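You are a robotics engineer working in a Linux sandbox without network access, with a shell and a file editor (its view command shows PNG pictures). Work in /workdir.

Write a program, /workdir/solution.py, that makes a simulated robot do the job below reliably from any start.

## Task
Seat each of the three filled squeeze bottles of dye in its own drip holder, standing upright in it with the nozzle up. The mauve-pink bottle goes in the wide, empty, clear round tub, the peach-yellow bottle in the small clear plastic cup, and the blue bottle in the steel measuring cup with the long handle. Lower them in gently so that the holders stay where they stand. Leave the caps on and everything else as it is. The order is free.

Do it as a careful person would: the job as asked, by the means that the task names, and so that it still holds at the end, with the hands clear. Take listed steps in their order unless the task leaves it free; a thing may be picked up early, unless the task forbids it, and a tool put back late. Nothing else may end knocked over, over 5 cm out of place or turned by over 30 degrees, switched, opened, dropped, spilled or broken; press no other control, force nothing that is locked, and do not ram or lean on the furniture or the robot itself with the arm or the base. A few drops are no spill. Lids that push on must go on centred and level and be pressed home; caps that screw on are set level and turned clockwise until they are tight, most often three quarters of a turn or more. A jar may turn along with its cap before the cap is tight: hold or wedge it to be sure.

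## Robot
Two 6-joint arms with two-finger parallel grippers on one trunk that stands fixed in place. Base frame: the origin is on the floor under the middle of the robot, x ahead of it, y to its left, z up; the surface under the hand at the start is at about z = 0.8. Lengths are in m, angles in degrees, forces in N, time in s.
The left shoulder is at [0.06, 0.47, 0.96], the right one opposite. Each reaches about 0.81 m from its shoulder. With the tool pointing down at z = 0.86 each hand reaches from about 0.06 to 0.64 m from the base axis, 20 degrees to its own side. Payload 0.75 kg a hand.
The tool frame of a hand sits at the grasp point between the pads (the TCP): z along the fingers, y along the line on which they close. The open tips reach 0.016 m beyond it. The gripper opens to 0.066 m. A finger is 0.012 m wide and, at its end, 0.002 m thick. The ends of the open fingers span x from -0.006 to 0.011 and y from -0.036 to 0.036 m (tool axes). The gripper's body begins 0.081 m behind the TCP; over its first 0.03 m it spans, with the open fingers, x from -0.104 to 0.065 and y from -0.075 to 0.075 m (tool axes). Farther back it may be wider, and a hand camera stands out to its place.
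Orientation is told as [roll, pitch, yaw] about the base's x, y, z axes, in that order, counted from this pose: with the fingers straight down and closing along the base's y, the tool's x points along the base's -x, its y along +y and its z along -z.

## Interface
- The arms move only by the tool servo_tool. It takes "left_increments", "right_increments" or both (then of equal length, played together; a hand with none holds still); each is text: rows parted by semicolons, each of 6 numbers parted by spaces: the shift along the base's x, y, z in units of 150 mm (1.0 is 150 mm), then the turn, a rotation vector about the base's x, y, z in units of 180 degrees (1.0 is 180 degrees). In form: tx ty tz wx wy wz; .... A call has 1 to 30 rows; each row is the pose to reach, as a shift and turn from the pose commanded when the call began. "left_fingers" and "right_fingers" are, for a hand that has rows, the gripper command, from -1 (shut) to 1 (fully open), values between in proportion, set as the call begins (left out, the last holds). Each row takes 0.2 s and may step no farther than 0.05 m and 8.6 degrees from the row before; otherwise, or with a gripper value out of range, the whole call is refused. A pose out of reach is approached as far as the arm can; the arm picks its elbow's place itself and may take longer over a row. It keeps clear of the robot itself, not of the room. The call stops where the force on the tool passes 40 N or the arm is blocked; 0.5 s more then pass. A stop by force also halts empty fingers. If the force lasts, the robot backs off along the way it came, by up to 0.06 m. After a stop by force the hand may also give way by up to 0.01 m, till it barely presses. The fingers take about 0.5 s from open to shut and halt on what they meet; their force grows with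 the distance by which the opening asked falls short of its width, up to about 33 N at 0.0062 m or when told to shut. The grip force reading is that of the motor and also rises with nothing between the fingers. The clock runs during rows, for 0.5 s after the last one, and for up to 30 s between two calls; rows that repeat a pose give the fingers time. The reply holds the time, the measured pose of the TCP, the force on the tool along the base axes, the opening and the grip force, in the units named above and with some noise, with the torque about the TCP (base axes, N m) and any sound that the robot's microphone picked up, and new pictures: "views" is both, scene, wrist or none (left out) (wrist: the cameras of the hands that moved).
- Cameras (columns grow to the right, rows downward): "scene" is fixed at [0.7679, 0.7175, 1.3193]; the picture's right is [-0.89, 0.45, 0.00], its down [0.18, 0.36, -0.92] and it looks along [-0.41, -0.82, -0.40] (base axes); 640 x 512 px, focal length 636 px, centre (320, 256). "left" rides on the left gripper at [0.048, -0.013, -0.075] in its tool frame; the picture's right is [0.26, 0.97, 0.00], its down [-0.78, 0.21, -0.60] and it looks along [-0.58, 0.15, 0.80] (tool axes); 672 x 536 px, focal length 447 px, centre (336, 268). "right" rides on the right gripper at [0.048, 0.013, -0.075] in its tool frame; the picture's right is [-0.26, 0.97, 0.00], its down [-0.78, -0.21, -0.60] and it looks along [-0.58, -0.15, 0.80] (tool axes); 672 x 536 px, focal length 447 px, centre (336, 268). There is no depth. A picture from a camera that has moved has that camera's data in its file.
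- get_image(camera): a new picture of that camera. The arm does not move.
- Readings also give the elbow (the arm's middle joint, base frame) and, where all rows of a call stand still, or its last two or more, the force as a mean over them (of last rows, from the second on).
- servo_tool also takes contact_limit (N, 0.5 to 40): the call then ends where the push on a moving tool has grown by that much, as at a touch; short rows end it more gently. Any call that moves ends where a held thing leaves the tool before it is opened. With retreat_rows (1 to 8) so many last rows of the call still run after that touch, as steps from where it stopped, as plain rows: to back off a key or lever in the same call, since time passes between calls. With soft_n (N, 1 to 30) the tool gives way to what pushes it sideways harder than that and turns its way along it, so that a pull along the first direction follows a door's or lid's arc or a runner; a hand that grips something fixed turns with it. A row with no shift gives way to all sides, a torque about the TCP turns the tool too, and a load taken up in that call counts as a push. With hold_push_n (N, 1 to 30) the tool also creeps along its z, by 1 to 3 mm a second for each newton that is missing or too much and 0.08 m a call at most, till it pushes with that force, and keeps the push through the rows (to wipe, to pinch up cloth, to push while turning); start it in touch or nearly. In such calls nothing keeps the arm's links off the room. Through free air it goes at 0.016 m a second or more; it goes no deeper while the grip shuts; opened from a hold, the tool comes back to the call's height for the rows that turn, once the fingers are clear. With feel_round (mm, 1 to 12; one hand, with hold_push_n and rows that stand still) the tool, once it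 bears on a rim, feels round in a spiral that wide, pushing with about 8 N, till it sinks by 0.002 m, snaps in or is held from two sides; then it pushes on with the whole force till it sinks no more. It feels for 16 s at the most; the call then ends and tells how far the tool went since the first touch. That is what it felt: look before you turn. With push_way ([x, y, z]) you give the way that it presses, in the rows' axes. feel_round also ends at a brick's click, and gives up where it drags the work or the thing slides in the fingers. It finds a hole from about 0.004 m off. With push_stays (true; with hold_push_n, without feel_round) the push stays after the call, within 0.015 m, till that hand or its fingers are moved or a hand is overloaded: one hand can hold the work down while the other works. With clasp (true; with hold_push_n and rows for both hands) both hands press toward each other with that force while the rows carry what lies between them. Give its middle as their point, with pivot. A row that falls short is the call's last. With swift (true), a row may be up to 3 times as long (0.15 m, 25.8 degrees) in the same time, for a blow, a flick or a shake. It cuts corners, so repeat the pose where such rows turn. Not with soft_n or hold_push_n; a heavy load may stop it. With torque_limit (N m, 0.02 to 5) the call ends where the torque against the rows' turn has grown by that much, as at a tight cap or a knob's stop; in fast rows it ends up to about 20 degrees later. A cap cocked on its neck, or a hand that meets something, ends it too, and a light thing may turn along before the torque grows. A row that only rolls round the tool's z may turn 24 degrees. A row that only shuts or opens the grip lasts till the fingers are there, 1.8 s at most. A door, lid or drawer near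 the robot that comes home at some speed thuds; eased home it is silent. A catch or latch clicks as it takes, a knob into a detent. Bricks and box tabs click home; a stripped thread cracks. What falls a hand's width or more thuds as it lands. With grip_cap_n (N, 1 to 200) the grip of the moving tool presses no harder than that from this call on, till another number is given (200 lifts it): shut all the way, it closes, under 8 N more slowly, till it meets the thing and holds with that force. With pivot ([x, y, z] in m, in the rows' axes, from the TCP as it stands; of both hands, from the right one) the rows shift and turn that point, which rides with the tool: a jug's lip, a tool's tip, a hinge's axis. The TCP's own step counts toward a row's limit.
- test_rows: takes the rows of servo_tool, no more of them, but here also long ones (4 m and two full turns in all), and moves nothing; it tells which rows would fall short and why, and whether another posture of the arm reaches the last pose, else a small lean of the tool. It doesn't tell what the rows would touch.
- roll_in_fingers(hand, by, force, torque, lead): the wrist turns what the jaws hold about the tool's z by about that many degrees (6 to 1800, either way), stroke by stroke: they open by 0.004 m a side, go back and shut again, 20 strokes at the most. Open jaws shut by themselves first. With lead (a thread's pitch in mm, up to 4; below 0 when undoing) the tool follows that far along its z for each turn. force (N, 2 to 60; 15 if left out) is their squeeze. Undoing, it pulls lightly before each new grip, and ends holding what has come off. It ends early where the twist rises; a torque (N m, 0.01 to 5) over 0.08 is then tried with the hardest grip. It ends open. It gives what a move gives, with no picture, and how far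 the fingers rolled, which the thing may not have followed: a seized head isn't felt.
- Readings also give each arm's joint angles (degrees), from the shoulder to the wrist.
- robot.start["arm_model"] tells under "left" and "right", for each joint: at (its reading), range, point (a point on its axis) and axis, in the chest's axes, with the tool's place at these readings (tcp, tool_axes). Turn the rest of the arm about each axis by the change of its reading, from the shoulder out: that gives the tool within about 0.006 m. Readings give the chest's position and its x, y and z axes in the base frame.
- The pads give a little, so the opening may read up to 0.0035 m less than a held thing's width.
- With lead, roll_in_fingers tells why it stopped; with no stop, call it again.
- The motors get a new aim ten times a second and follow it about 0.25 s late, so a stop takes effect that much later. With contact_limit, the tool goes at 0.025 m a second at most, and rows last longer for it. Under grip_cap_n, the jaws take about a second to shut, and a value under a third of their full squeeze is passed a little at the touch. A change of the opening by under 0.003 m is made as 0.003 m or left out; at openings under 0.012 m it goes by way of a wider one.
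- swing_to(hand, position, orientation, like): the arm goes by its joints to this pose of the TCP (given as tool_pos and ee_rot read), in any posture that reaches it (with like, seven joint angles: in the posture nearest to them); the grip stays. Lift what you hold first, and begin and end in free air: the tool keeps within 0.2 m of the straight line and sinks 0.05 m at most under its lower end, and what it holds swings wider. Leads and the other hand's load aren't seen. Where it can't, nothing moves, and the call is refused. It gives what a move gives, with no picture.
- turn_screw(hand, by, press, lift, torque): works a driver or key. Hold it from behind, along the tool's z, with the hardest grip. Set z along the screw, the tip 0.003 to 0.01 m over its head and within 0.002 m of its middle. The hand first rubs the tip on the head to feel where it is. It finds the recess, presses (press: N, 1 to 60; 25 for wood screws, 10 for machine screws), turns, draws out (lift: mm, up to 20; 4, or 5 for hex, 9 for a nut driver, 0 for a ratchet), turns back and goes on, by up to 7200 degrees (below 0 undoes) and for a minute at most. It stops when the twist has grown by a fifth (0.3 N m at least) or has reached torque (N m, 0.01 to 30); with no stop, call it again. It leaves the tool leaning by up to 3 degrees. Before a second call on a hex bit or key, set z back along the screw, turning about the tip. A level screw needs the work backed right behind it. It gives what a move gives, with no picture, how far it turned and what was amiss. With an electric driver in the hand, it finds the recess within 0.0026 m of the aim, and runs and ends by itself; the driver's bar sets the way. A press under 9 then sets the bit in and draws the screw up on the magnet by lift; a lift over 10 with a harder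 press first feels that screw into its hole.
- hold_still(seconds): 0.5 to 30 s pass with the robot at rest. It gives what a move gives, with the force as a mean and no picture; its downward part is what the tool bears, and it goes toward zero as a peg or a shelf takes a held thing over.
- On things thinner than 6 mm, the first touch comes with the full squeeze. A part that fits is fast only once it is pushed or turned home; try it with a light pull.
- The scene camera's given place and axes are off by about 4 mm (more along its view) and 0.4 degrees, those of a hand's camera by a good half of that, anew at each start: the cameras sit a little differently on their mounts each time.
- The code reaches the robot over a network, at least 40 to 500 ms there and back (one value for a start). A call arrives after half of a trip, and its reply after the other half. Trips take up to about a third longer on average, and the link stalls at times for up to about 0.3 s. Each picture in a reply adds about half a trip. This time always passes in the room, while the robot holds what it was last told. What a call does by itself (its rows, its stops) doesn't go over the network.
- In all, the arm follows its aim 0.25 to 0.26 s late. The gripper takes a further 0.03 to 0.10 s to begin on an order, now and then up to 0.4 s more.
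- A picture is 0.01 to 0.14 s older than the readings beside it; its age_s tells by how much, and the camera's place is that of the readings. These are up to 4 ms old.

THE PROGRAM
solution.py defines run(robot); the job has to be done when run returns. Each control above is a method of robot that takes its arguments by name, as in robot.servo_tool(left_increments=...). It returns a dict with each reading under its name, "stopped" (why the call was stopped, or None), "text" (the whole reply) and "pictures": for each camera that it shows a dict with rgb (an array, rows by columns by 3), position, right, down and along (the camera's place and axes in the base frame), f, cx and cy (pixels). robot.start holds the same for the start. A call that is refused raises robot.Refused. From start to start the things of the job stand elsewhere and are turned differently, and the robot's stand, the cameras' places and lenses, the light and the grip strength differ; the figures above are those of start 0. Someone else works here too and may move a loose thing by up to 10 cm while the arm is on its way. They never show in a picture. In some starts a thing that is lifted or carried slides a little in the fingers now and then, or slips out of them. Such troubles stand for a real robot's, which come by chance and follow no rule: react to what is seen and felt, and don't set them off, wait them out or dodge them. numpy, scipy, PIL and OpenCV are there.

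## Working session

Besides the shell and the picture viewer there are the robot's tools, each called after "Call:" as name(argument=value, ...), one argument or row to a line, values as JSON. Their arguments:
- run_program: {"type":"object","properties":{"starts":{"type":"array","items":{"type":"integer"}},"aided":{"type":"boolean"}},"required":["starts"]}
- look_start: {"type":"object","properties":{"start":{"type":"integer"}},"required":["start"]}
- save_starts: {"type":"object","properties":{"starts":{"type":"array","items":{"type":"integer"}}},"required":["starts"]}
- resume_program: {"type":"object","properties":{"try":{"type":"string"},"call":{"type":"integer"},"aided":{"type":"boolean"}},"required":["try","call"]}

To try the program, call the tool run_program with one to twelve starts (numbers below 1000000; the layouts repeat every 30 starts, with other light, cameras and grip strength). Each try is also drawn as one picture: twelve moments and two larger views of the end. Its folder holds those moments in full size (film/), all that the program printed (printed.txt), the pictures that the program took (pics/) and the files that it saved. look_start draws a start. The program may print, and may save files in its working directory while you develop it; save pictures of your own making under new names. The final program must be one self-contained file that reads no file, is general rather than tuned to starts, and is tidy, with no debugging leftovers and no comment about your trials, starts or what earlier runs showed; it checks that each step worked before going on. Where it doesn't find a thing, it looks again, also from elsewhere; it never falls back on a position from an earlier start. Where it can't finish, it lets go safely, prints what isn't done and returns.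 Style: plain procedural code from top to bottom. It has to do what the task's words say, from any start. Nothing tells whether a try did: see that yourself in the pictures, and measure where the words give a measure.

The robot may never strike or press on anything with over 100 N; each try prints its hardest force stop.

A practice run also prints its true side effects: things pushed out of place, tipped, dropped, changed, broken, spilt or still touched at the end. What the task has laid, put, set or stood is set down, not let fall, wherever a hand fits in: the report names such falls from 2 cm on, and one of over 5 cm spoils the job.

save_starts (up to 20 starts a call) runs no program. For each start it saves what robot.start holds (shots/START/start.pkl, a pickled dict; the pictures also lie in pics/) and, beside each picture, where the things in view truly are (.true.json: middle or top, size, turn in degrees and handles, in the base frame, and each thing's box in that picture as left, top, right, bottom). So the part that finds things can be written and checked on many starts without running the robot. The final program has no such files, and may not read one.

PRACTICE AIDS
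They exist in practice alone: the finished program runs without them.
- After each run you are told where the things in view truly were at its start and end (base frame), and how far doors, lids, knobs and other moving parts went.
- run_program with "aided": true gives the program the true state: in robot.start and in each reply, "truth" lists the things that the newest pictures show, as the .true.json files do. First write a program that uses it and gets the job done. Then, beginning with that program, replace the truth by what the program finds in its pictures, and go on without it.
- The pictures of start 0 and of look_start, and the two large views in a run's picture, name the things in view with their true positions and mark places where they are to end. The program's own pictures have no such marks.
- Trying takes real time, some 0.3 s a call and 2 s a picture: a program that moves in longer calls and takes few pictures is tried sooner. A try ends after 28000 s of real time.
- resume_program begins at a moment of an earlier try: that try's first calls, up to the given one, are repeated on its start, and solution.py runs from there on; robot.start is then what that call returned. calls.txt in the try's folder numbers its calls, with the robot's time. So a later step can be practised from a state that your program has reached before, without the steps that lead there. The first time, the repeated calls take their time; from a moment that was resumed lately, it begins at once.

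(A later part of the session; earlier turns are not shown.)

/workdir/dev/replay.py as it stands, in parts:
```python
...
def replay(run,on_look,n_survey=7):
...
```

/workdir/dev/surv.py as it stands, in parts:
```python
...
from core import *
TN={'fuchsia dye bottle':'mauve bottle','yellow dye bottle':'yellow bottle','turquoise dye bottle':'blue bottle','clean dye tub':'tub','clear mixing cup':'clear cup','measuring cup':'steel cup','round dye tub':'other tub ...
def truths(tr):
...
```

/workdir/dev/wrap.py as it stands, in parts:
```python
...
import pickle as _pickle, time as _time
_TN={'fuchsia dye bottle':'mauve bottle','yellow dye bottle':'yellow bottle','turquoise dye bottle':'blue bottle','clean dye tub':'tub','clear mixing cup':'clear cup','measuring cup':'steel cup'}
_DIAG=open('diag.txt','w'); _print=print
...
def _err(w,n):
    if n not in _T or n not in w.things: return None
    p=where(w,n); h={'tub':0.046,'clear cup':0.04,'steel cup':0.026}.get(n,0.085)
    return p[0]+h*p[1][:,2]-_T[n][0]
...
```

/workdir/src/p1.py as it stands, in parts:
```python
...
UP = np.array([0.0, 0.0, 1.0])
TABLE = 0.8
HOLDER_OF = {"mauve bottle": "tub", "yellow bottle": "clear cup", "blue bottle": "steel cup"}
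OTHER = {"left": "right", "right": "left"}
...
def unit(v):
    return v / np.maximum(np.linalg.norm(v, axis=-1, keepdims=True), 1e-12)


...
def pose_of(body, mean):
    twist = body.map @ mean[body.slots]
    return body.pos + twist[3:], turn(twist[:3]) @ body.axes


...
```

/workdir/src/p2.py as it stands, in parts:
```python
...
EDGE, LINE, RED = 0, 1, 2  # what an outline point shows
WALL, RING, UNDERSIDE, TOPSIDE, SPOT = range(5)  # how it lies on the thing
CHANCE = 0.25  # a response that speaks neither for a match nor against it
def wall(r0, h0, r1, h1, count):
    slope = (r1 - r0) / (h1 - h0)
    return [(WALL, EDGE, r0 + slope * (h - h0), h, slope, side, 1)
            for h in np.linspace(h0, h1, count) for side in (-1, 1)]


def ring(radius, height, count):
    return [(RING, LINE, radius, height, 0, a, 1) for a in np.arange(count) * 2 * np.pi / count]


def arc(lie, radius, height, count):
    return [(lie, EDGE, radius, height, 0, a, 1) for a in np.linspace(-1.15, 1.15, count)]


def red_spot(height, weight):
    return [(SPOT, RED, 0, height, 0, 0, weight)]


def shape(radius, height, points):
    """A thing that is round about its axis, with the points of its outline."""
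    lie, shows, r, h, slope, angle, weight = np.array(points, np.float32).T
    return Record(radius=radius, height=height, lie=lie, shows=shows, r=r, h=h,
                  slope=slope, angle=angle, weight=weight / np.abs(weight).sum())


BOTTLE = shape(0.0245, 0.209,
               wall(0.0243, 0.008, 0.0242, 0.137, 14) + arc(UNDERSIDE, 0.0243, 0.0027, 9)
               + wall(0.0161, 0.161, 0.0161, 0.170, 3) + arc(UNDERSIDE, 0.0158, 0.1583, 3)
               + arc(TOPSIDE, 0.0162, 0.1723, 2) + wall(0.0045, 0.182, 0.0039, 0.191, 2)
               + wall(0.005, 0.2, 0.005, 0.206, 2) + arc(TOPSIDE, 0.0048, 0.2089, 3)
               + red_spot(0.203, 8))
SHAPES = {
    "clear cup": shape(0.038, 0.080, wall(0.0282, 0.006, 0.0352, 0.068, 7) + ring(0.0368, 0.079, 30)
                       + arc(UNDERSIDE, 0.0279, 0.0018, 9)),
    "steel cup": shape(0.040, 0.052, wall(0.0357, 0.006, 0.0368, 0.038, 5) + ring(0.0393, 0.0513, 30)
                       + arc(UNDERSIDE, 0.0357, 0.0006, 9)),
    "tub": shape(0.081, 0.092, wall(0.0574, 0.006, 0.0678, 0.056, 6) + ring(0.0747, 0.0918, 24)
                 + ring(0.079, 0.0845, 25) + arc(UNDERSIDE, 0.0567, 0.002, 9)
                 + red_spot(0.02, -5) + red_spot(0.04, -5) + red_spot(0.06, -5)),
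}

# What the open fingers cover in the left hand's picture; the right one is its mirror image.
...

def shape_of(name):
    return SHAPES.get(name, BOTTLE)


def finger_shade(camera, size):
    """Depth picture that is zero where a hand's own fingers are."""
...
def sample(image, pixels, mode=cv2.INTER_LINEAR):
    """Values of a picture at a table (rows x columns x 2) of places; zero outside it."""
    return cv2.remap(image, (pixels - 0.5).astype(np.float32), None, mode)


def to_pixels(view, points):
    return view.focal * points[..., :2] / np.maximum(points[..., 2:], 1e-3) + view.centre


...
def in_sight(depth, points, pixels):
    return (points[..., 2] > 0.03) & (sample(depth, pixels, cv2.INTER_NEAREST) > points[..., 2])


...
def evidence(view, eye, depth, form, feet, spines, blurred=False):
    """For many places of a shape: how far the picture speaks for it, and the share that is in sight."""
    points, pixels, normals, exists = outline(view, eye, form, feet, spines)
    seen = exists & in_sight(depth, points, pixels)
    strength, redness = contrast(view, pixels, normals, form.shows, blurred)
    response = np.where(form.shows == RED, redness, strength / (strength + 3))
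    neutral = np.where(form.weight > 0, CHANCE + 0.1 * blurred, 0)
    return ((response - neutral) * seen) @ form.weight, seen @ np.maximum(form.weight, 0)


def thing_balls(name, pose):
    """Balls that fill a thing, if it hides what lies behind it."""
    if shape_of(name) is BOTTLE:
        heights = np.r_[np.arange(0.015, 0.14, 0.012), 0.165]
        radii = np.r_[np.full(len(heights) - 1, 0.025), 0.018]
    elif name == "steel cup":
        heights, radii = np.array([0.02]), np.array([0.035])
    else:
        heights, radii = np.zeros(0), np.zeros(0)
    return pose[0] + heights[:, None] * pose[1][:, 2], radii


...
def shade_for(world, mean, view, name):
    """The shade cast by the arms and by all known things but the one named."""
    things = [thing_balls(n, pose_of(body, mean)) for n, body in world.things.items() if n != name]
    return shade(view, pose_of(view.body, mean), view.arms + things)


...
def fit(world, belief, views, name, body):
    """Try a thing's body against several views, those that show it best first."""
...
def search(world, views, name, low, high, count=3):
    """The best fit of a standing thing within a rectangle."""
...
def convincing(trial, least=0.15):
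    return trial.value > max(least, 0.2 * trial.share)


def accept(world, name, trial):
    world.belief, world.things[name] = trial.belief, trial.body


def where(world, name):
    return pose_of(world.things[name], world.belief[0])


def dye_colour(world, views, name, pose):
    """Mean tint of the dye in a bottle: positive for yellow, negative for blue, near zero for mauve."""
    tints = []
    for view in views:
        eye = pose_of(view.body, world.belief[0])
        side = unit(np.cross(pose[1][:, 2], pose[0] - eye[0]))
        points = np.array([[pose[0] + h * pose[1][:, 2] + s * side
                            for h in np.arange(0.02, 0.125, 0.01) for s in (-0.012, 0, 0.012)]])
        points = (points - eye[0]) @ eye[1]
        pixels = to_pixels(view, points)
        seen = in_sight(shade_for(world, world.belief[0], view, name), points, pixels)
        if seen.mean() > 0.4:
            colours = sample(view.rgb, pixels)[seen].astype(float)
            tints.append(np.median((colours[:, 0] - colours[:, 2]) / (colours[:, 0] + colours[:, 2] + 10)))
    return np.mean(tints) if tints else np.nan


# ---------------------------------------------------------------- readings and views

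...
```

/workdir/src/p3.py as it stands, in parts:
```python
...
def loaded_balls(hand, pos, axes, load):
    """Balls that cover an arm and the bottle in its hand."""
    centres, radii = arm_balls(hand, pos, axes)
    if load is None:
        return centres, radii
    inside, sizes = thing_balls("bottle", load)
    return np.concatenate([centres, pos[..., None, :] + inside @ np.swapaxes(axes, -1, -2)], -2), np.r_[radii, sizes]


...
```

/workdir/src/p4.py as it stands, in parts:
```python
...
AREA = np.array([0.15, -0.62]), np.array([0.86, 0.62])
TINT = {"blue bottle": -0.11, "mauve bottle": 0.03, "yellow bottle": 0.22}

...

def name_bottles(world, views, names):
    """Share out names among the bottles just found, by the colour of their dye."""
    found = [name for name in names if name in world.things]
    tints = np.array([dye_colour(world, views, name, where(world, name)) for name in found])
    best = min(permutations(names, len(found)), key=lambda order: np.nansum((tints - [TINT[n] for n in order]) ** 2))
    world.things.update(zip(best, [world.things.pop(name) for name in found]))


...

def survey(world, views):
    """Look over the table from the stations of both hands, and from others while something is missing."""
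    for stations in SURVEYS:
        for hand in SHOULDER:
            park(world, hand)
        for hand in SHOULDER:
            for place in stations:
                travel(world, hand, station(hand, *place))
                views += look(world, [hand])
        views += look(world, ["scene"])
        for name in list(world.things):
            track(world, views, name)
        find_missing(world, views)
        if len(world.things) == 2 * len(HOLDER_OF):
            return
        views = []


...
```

```bash
cd /workdir && cp -r src src_v1 && python3 - <<'E'
import re
def sub(path,old,new,count=1):
    s=open(path).read(); assert s.count(old)>=1,(path,old); open(path,'w').write(s.replace(old,new,count))
p='src/p2.py'
sub(p,'''SHAPES = {
    "clear cup": shape(0.038, 0.080, wall(0.0282, 0.006, 0.0352, 0.068, 7) + ring(0.0368, 0.079, 30)
                       + arc(UNDERSIDE, 0.0279, 0.0018, 9)),
    "steel cup": shape(0.040, 0.052, wall(0.0357, 0.006, 0.0368, 0.038, 5) + ring(0.0393, 0.0513, 30)
                       + arc(UNDERSIDE, 0.0357, 0.0006, 9)),
    "tub": shape(0.081, 0.092, wall(0.0574, 0.006, 0.0678, 0.056, 6) + ring(0.0747, 0.0918, 24)
                 + ring(0.079, 0.0845, 25) + arc(UNDERSIDE, 0.0567, 0.002, 9)
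                 + red_spot(0.02, -5) + red_spot(0.04, -5) + red_spot(0.06, -5)),
}
''','''CLEAR_CUP = shape(0.038, 0.080, wall(0.0282, 0.006, 0.0352, 0.068, 7) + ring(0.0368, 0.079, 30)
                  + arc(UNDERSIDE, 0.0279, 0.0018, 9))
STEEL_CUP = shape(0.040, 0.052, wall(0.0357, 0.006, 0.0368, 0.038, 5) + ring(0.0393, 0.0513, 30)
                  + arc(UNDERSIDE, 0.0357, 0.0006, 9))
TUB = shape(0.081, 0.092, wall(0.0574, 0.006, 0.0678, 0.056, 6) + ring(0.0747, 0.0918, 24)
            + ring(0.079, 0.0845, 25) + arc(UNDERSIDE, 0.0567, 0.002, 9))
SHAPES = {"clear cup": CLEAR_CUP, "steel cup": STEEL_CUP, "empty tub": TUB, "full tub": TUB,
          **dict.fromkeys(HOLDER_OF, BOTTLE)}
''')
sub(p,'''def shape_of(name):
    return SHAPES.get(name, BOTTLE)


''','')
sub(p,'weight=weight / np.abs(weight).sum())','weight=weight / weight.sum())')
sub(p,'''    neutral = np.where(form.weight > 0, CHANCE + 0.1 * blurred, 0)
    return ((response - neutral) * seen) @ form.weight, seen @ np.maximum(form.weight, 0)''','''    return ((response - CHANCE - 0.1 * blurred) * seen) @ form.weight, seen @ form.weight''')
sub(p,'''def red_spot(height, weight):
    return [(SPOT, RED, 0, height, 0, 0, weight)]


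''','')
sub(p,'+ red_spot(0.203, 8))','+ [(SPOT, RED, 0, 0.203, 0, 0, 8)])')
sub(p,'''def thing_balls(name, pose):
    """Balls that fill a thing, if it hides what lies behind it."""
    if shape_of(name) is BOTTLE:''','''def thing_balls(form, pose):
    """Balls that fill a thing, if it hides what lies behind it."""
    if form is BOTTLE:''')
sub(p,'elif name == "steel cup":','elif form is STEEL_CUP:')
sub(p,'[thing_balls(n, pose_of(body, mean)) for','[thing_balls(SHAPES[n], pose_of(body, mean)) for')
s=open(p).read(); s=re.sub(r'shape_of\((\w+)\)',r'SHAPES[\1]',s); 
a=s.index('def dye_colour'); b=s.index('# ---------------------------------------------------------------- readings and views')
s=s[:a]+'''def tint_of(world, views, name):
    """How far red exceeds green and blue in what a thing contains."""
    form, foot, tints = SHAPES[name], where(world, name)[0], []
    for view in views:
        eye = pose_of(view.body, world.belief[0])
        side = unit(np.cross(UP, foot - eye[0]))
        points = np.array([[foot + h * form.height * UP + s * form.radius * side
                            for h in np.linspace(0.1, 0.6, 11) for s in (-0.5, 0, 0.5)]])
        points = (points - eye[0]) @ eye[1]
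        pixels = to_pixels(view, points)
        seen = in_sight(shade_for(world, world.belief[0], view, name), points, pixels)
        if seen.mean() > 0.4:
            red, *others = sample(view.rgb, pixels)[seen].astype(float).T
            tints.append(np.median((red - others) / (red + others + 10), axis=1))
    return np.mean(tints, axis=0) if tints else np.full(2, np.nan)


'''+s[b:]
open(p,'w').write(s)
sub('src/p1.py','"mauve bottle": "tub"','"mauve bottle": "empty tub"')
s=open('src/p3.py').read(); s=re.sub(r'shape_of\((\w+)\)',r'SHAPES[\1]',s); open('src/p3.py','w').write(s)
sub('src/p3.py','thing_balls("bottle", load)','thing_balls(BOTTLE, load)')
p='src/p4.py'
s=open(p).read()
a=s.index('def name_bottles'); b=s.index('def survey')
s=s[:a]+'''def name_by_colour(world, views, names):
    """Share out the names of things of one shape among those just found."""
    found = [name for name in names if name in world.things]
    tints = np.reshape([tint_of(world, views, name) for name in found], (-1, 2))
    best = min(permutations(names, len(found)),
               key=lambda order: sum(np.nansum((tint - TINT[name]) ** 2) for tint, name in zip(tints, order)))
    world.things.update(zip(best, [world.things.pop(name) for name in found]))


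def find_missing(world, views):
    """Search for all things not yet known.

    The first match also calibrates the cameras, so a false one spoils the rest: a poor
    result is tried again, beginning with another thing.
    """
    missing = [name for name in SHAPES if name not in world.things]
    belief, things, results = world.belief, world.things, []
    for first in [i for i in (0, 4, 2, 1) if i < len(missing)]:
        world.belief, world.things, trials = belief, dict(things), []
        for name in missing[first:] + missing[:first]:
            trials.append(search(world, views, name, *AREA))
            if convincing(trials[-1], 0.45):
                accept(world, name, trials[-1])
        results.append((sum(trial.value for trial in trials), world.belief, world.things))
        if all(trial.value > max(0.45, 0.27 * trial.share) for trial in trials):
            break
    _, world.belief, world.things = max(results, key=lambda result: result[0])
    for form in (BOTTLE, TUB):
        name_by_colour(world, views, [name for name in missing if SHAPES[name] is form])


'''+s[b:]
s=s.replace('TINT = {"blue bottle": -0.11, "mauve bottle": 0.03, "yellow bottle": 0.22}','''TINT = {"blue bottle": (-0.06, -0.11), "mauve bottle": (0.03, 0.03), "yellow bottle": (0.07, 0.22),
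        "empty tub": (0.0, 0.02), "full tub": (0.3, 0.2)}''')
open(p,'w').write(s)
for f in ('dev/wrap.py','dev/surv.py'):
    s=open(f).read().replace("'clean dye tub':'tub'","'clean dye tub':'empty tub'").replace("'other tub'","'full tub'").replace("{'tub':0.046","{'empty tub':0.046,'full tub':0.046").replace("'measuring cup':'steel cup'}","'measuring cup':'steel cup','round dye tub':'full tub'}")
    s=re.sub(r'shape_of\((\w+)\)',r'SHAPES[\1]',s); open(f,'w').write(s)
E
./build.sh dev/wrap.py; cat > dev/tub3.py <<'E'
from replay import *
runs=sorted(f.split('/')[3] for f in glob.glob(f'/workdir/runs/{sys.argv[2]}_start*/calls.pkl'))
class Stop(Exception): pass
for r in runs[int(sys.argv[1])::2]:
    t0=time.time()
    def on(w,v,trials,T,i):
        txt=''
        for n in SHAPES:
            if n not in w.things: txt+=' %s MISSING'%n; continue
            e=np.linalg.norm(where(w,n)[0][:2]-T[n])*1000; t=fit(w,w.belief,v,n,w.things[n])
            txt+=' | %s%s %.1f/%.2f'%(n[:3],'!!!%d'%e if e>12 else '',t.value,t.value/t.share)+(' (%.2f %.2f)'%tuple(tint_of(w,v,n)) if n in TINT else '')
        print(r[-7:],txt,'%.0f'%(time.time()-t0),flush=True); raise Stop
    try: replay(r,on)
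    except Stop: pass
E
cd dev; export OMP_NUM_THREADS=1; python3 tub3.py 0 '00[78]' > t0.txt & python3 tub3.py 1 '00[78]'; wait; cat t0.txt
```

```text
1164 dev/core.py
start11  | cle 3.2/0.53 | ste 2.5/0.40 | emp 3.0/0.50 (0.02 0.01) | ful 1.2/0.42 (0.38 0.34) | mau 2.7/0.50 (-0.02 0.01) | yel 3.2/0.58 (0.04 0.21) | blu 2.6/0.49 (-0.08 -0.11) 18
start13  | cle 3.9/0.63 | ste 2.8/0.39 | emp 2.9/0.48 (0.03 0.05) | ful 2.1/0.52 (0.45 0.38) | mau 2.5/0.51 (0.02 0.06) | yel 2.9/0.56 (0.07 0.26) | blu 2.3/0.46 (-0.05 -0.07) 18
_start3  | cle 3.3/0.61 | ste 2.6/0.40 | emp 1.8/0.30 (0.04 0.06) | ful 1.6/0.55 (0.54 0.44) | mau 2.8/0.55 (0.03 0.08) | yel 3.3/0.61 (0.03 0.18) | blu 2.6/0.52 (-0.07 -0.08) 17
_start5  | cle 3.7/0.61 | ste 2.6/0.37 | emp 3.5/0.53 (0.03 0.08) | ful 1.7/0.55 (0.57 0.46) | mau 2.3/0.44 (-0.01 -0.00) | yel 2.9/0.58 (0.06 0.23) | blu 2.6/0.48 (-0.10 -0.15) 18
_start7  | cle 2.2/0.53 | ste 2.2/0.37 | emp 2.3/0.39 (0.04 0.02) | ful 1.5/0.51 (0.35 0.29) | mau 3.1/0.50 (-0.00 0.02) | yel 2.9/0.60 (0.05 0.21) | blu 2.8/0.43 (-0.08 -0.12) 35
_start9  | cle 3.9/0.64 | ste 2.7/0.40 | emp 3.3/0.54 (0.03 0.06) | ful 1.8/0.46 (0.43 0.34) | mau 2.3/0.47 (0.00 0.03) | yel 3.1/0.61 (0.04 0.18) | blu 2.6/0.46 (-0.08 -0.11) 18
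start15  | cle 3.5/0.60 | ste 2.8/0.39 | emp 3.4/0.54 (0.04 0.11) | ful 1.2/0.59 (0.65 0.50) | mau 3.0/0.53 (0.00 0.02) | yel 3.4/0.61 (0.06 0.22) | blu 3.6/0.50 (-0.07 -0.11) 18
start17  | cle 2.1/0.52 | ste 2.2/0.41 | emp 2.6/0.44 (0.05 0.06) | ful 1.4/0.46 (0.64 0.54) | mau 2.1/0.46 (0.02 0.06) | yel 2.3/0.58 (0.07 0.26) | blu 2.3/0.46 (-0.06 -0.06) 34
start19  | cle 3.6/0.47 | ste 2.4/0.43 | emp 3.4/0.51 (0.04 0.12) | ful 2.0/0.57 (0.58 0.47) | mau 2.0/0.53 (-0.00 0.03) | yel 3.1/0.59 (0.06 0.25) | blu 2.9/0.47 (-0.07 -0.09) 19
start31  | cle 3.8/0.59 | ste 1.5/0.34 | emp 2.5/0.49 (0.03 0.05) | ful 1.0/0.37 (0.39 0.32) | mau 2.8/0.49 (-0.01 0.02) | yel 3.0/0.58 (0.04 0.21) | blu 2.7/0.44 (-0.07 -0.10) 20
start33  | cle 3.2/0.61 | ste 2.3/0.34 | emp 2.7/0.48 (0.02 -0.01) | ful 1.7/0.46 (0.42 0.33) | mau 3.1/0.55 (-0.02 -0.02) | yel 3.0/0.60 (0.03 0.15) | blu 2.6/0.48 (-0.09 -0.15) 19
start35  | cle 3.7/0.62 | ste 3.2/0.45 | emp 3.4/0.51 (0.05 0.13) | ful 1.9/0.56 (0.57 0.47) | mau 2.2/0.44 (0.02 0.05) | yel 3.0/0.59 (0.06 0.26) | blu 2.6/0.49 (-0.06 -0.08) 19
start10  | cle 3.9/0.63 | ste 2.8/0.38 | emp 3.5/0.51 (0.02 0.07) | ful 1.7/0.51 (0.31 0.24) | mau 2.6/0.48 (-0.02 -0.03) | yel 3.3/0.60 (0.04 0.20) | blu 3.0/0.49 (-0.10 -0.16) 18
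start12  | cle 2.7/0.53 | ste 2.3/0.36 | emp 3.3/0.47 (0.04 0.04) | ful 0.9/0.35 (0.59 0.44) | mau 3.5/0.51 (-0.00 0.01) | yel 2.8/0.58 (0.04 0.19) | blu 2.8/0.44 (-0.07 -0.10) 17
_start2  | cle 2.5/0.51 | ste 2.6/0.34 | emp 3.6/0.54 (0.04 0.10) | ful 2.0/0.59 (0.55 0.45) | mau 2.7/0.54 (0.01 0.04) | yel 3.4/0.61 (0.05 0.23) | blu 2.4/0.48 (-0.08 -0.12) 18
_start4  | cle 4.1/0.60 | ste 2.5/0.40 | emp 2.7/0.50 (0.06 0.06) | ful 0.9/0.42 (0.43 0.37) | mau 1.9/0.48 (0.01 0.04) | yel 2.9/0.58 (0.07 0.23) | blu 2.0/0.49 (-0.06 -0.09) 18
_start6  | cle 2.9/0.56 | ste 2.6/0.39 | emp 1.9/0.37 (0.04 0.05) | ful 2.2/0.55 (0.40 0.33) | mau 2.6/0.47 (0.00 0.03) | yel 4.3/0.61 (0.05 0.22) | blu 3.1/0.45 (-0.07 -0.10) 20
_start8  | cle 3.5/0.61 | ste 2.7/0.38 | emp 3.7/0.54 (0.04 0.09) | ful 1.0/0.45 (0.43 0.39) | mau 2.7/0.54 (0.00 0.02) | yel 3.4/0.60 (0.05 0.20) | blu 2.8/0.52 (-0.07 -0.12) 18
start14  | cle 2.8/0.60 | ste 2.4/0.41 | emp 2.0/0.35 (0.02 0.01) | ful 2.0/0.56 (0.39 0.32) | mau 3.2/0.53 (-0.02 -0.01) | yel 3.7/0.62 (0.04 0.19) | blu 2.6/0.52 (-0.10 -0.15) 19
start16  | cle 3.2/0.55 | ste 2.5/0.38 | emp 3.0/0.51 (0.06 0.09) | ful 1.1/0.35 (0.48 0.42) | mau 1.4/0.51 (0.03 0.07) | yel 2.9/0.56 (0.08 0.25) | blu 2.4/0.45 (-0.04 -0.07) 18
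start18  | cle 3.7/0.48 | ste 2.4/0.38 | emp 2.8/0.45 (0.05 0.07) | ful 1.8/0.52 (0.55 0.46) | mau 3.0/0.54 (0.01 0.04) | yel 3.5/0.58 (0.03 0.19) | blu 2.2/0.51 (-0.06 -0.09) 19
start30  | cle 2.7/0.54 | ste 2.8/0.40 | emp 3.0/0.48 (0.06 0.06) | ful 1.6/0.44 (0.45 0.40) | mau 3.3/0.55 (0.03 0.07) | yel 2.9/0.61 (0.07 0.23) | blu 1.8/0.46 (-0.03 -0.04) 19
start32  | cle 2.7/0.54 | ste 2.8/0.38 | emp 3.5/0.52 (0.05 0.10) | ful 1.4/0.53 (0.58 0.47) | mau 2.8/0.53 (0.01 0.04) | yel 3.5/0.61 (0.06 0.25) | blu 2.3/0.49 (-0.07 -0.08) 20
start34  | cle 4.2/0.61 | ste 2.3/0.38 | emp 3.3/0.53 (0.06 0.06) | ful 1.0/0.45 (0.46 0.40) | mau 2.3/0.49 (0.01 0.04) | yel 3.1/0.58 (0.06 0.22) | blu 2.2/0.51 (-0.07 -0.09) 19
```

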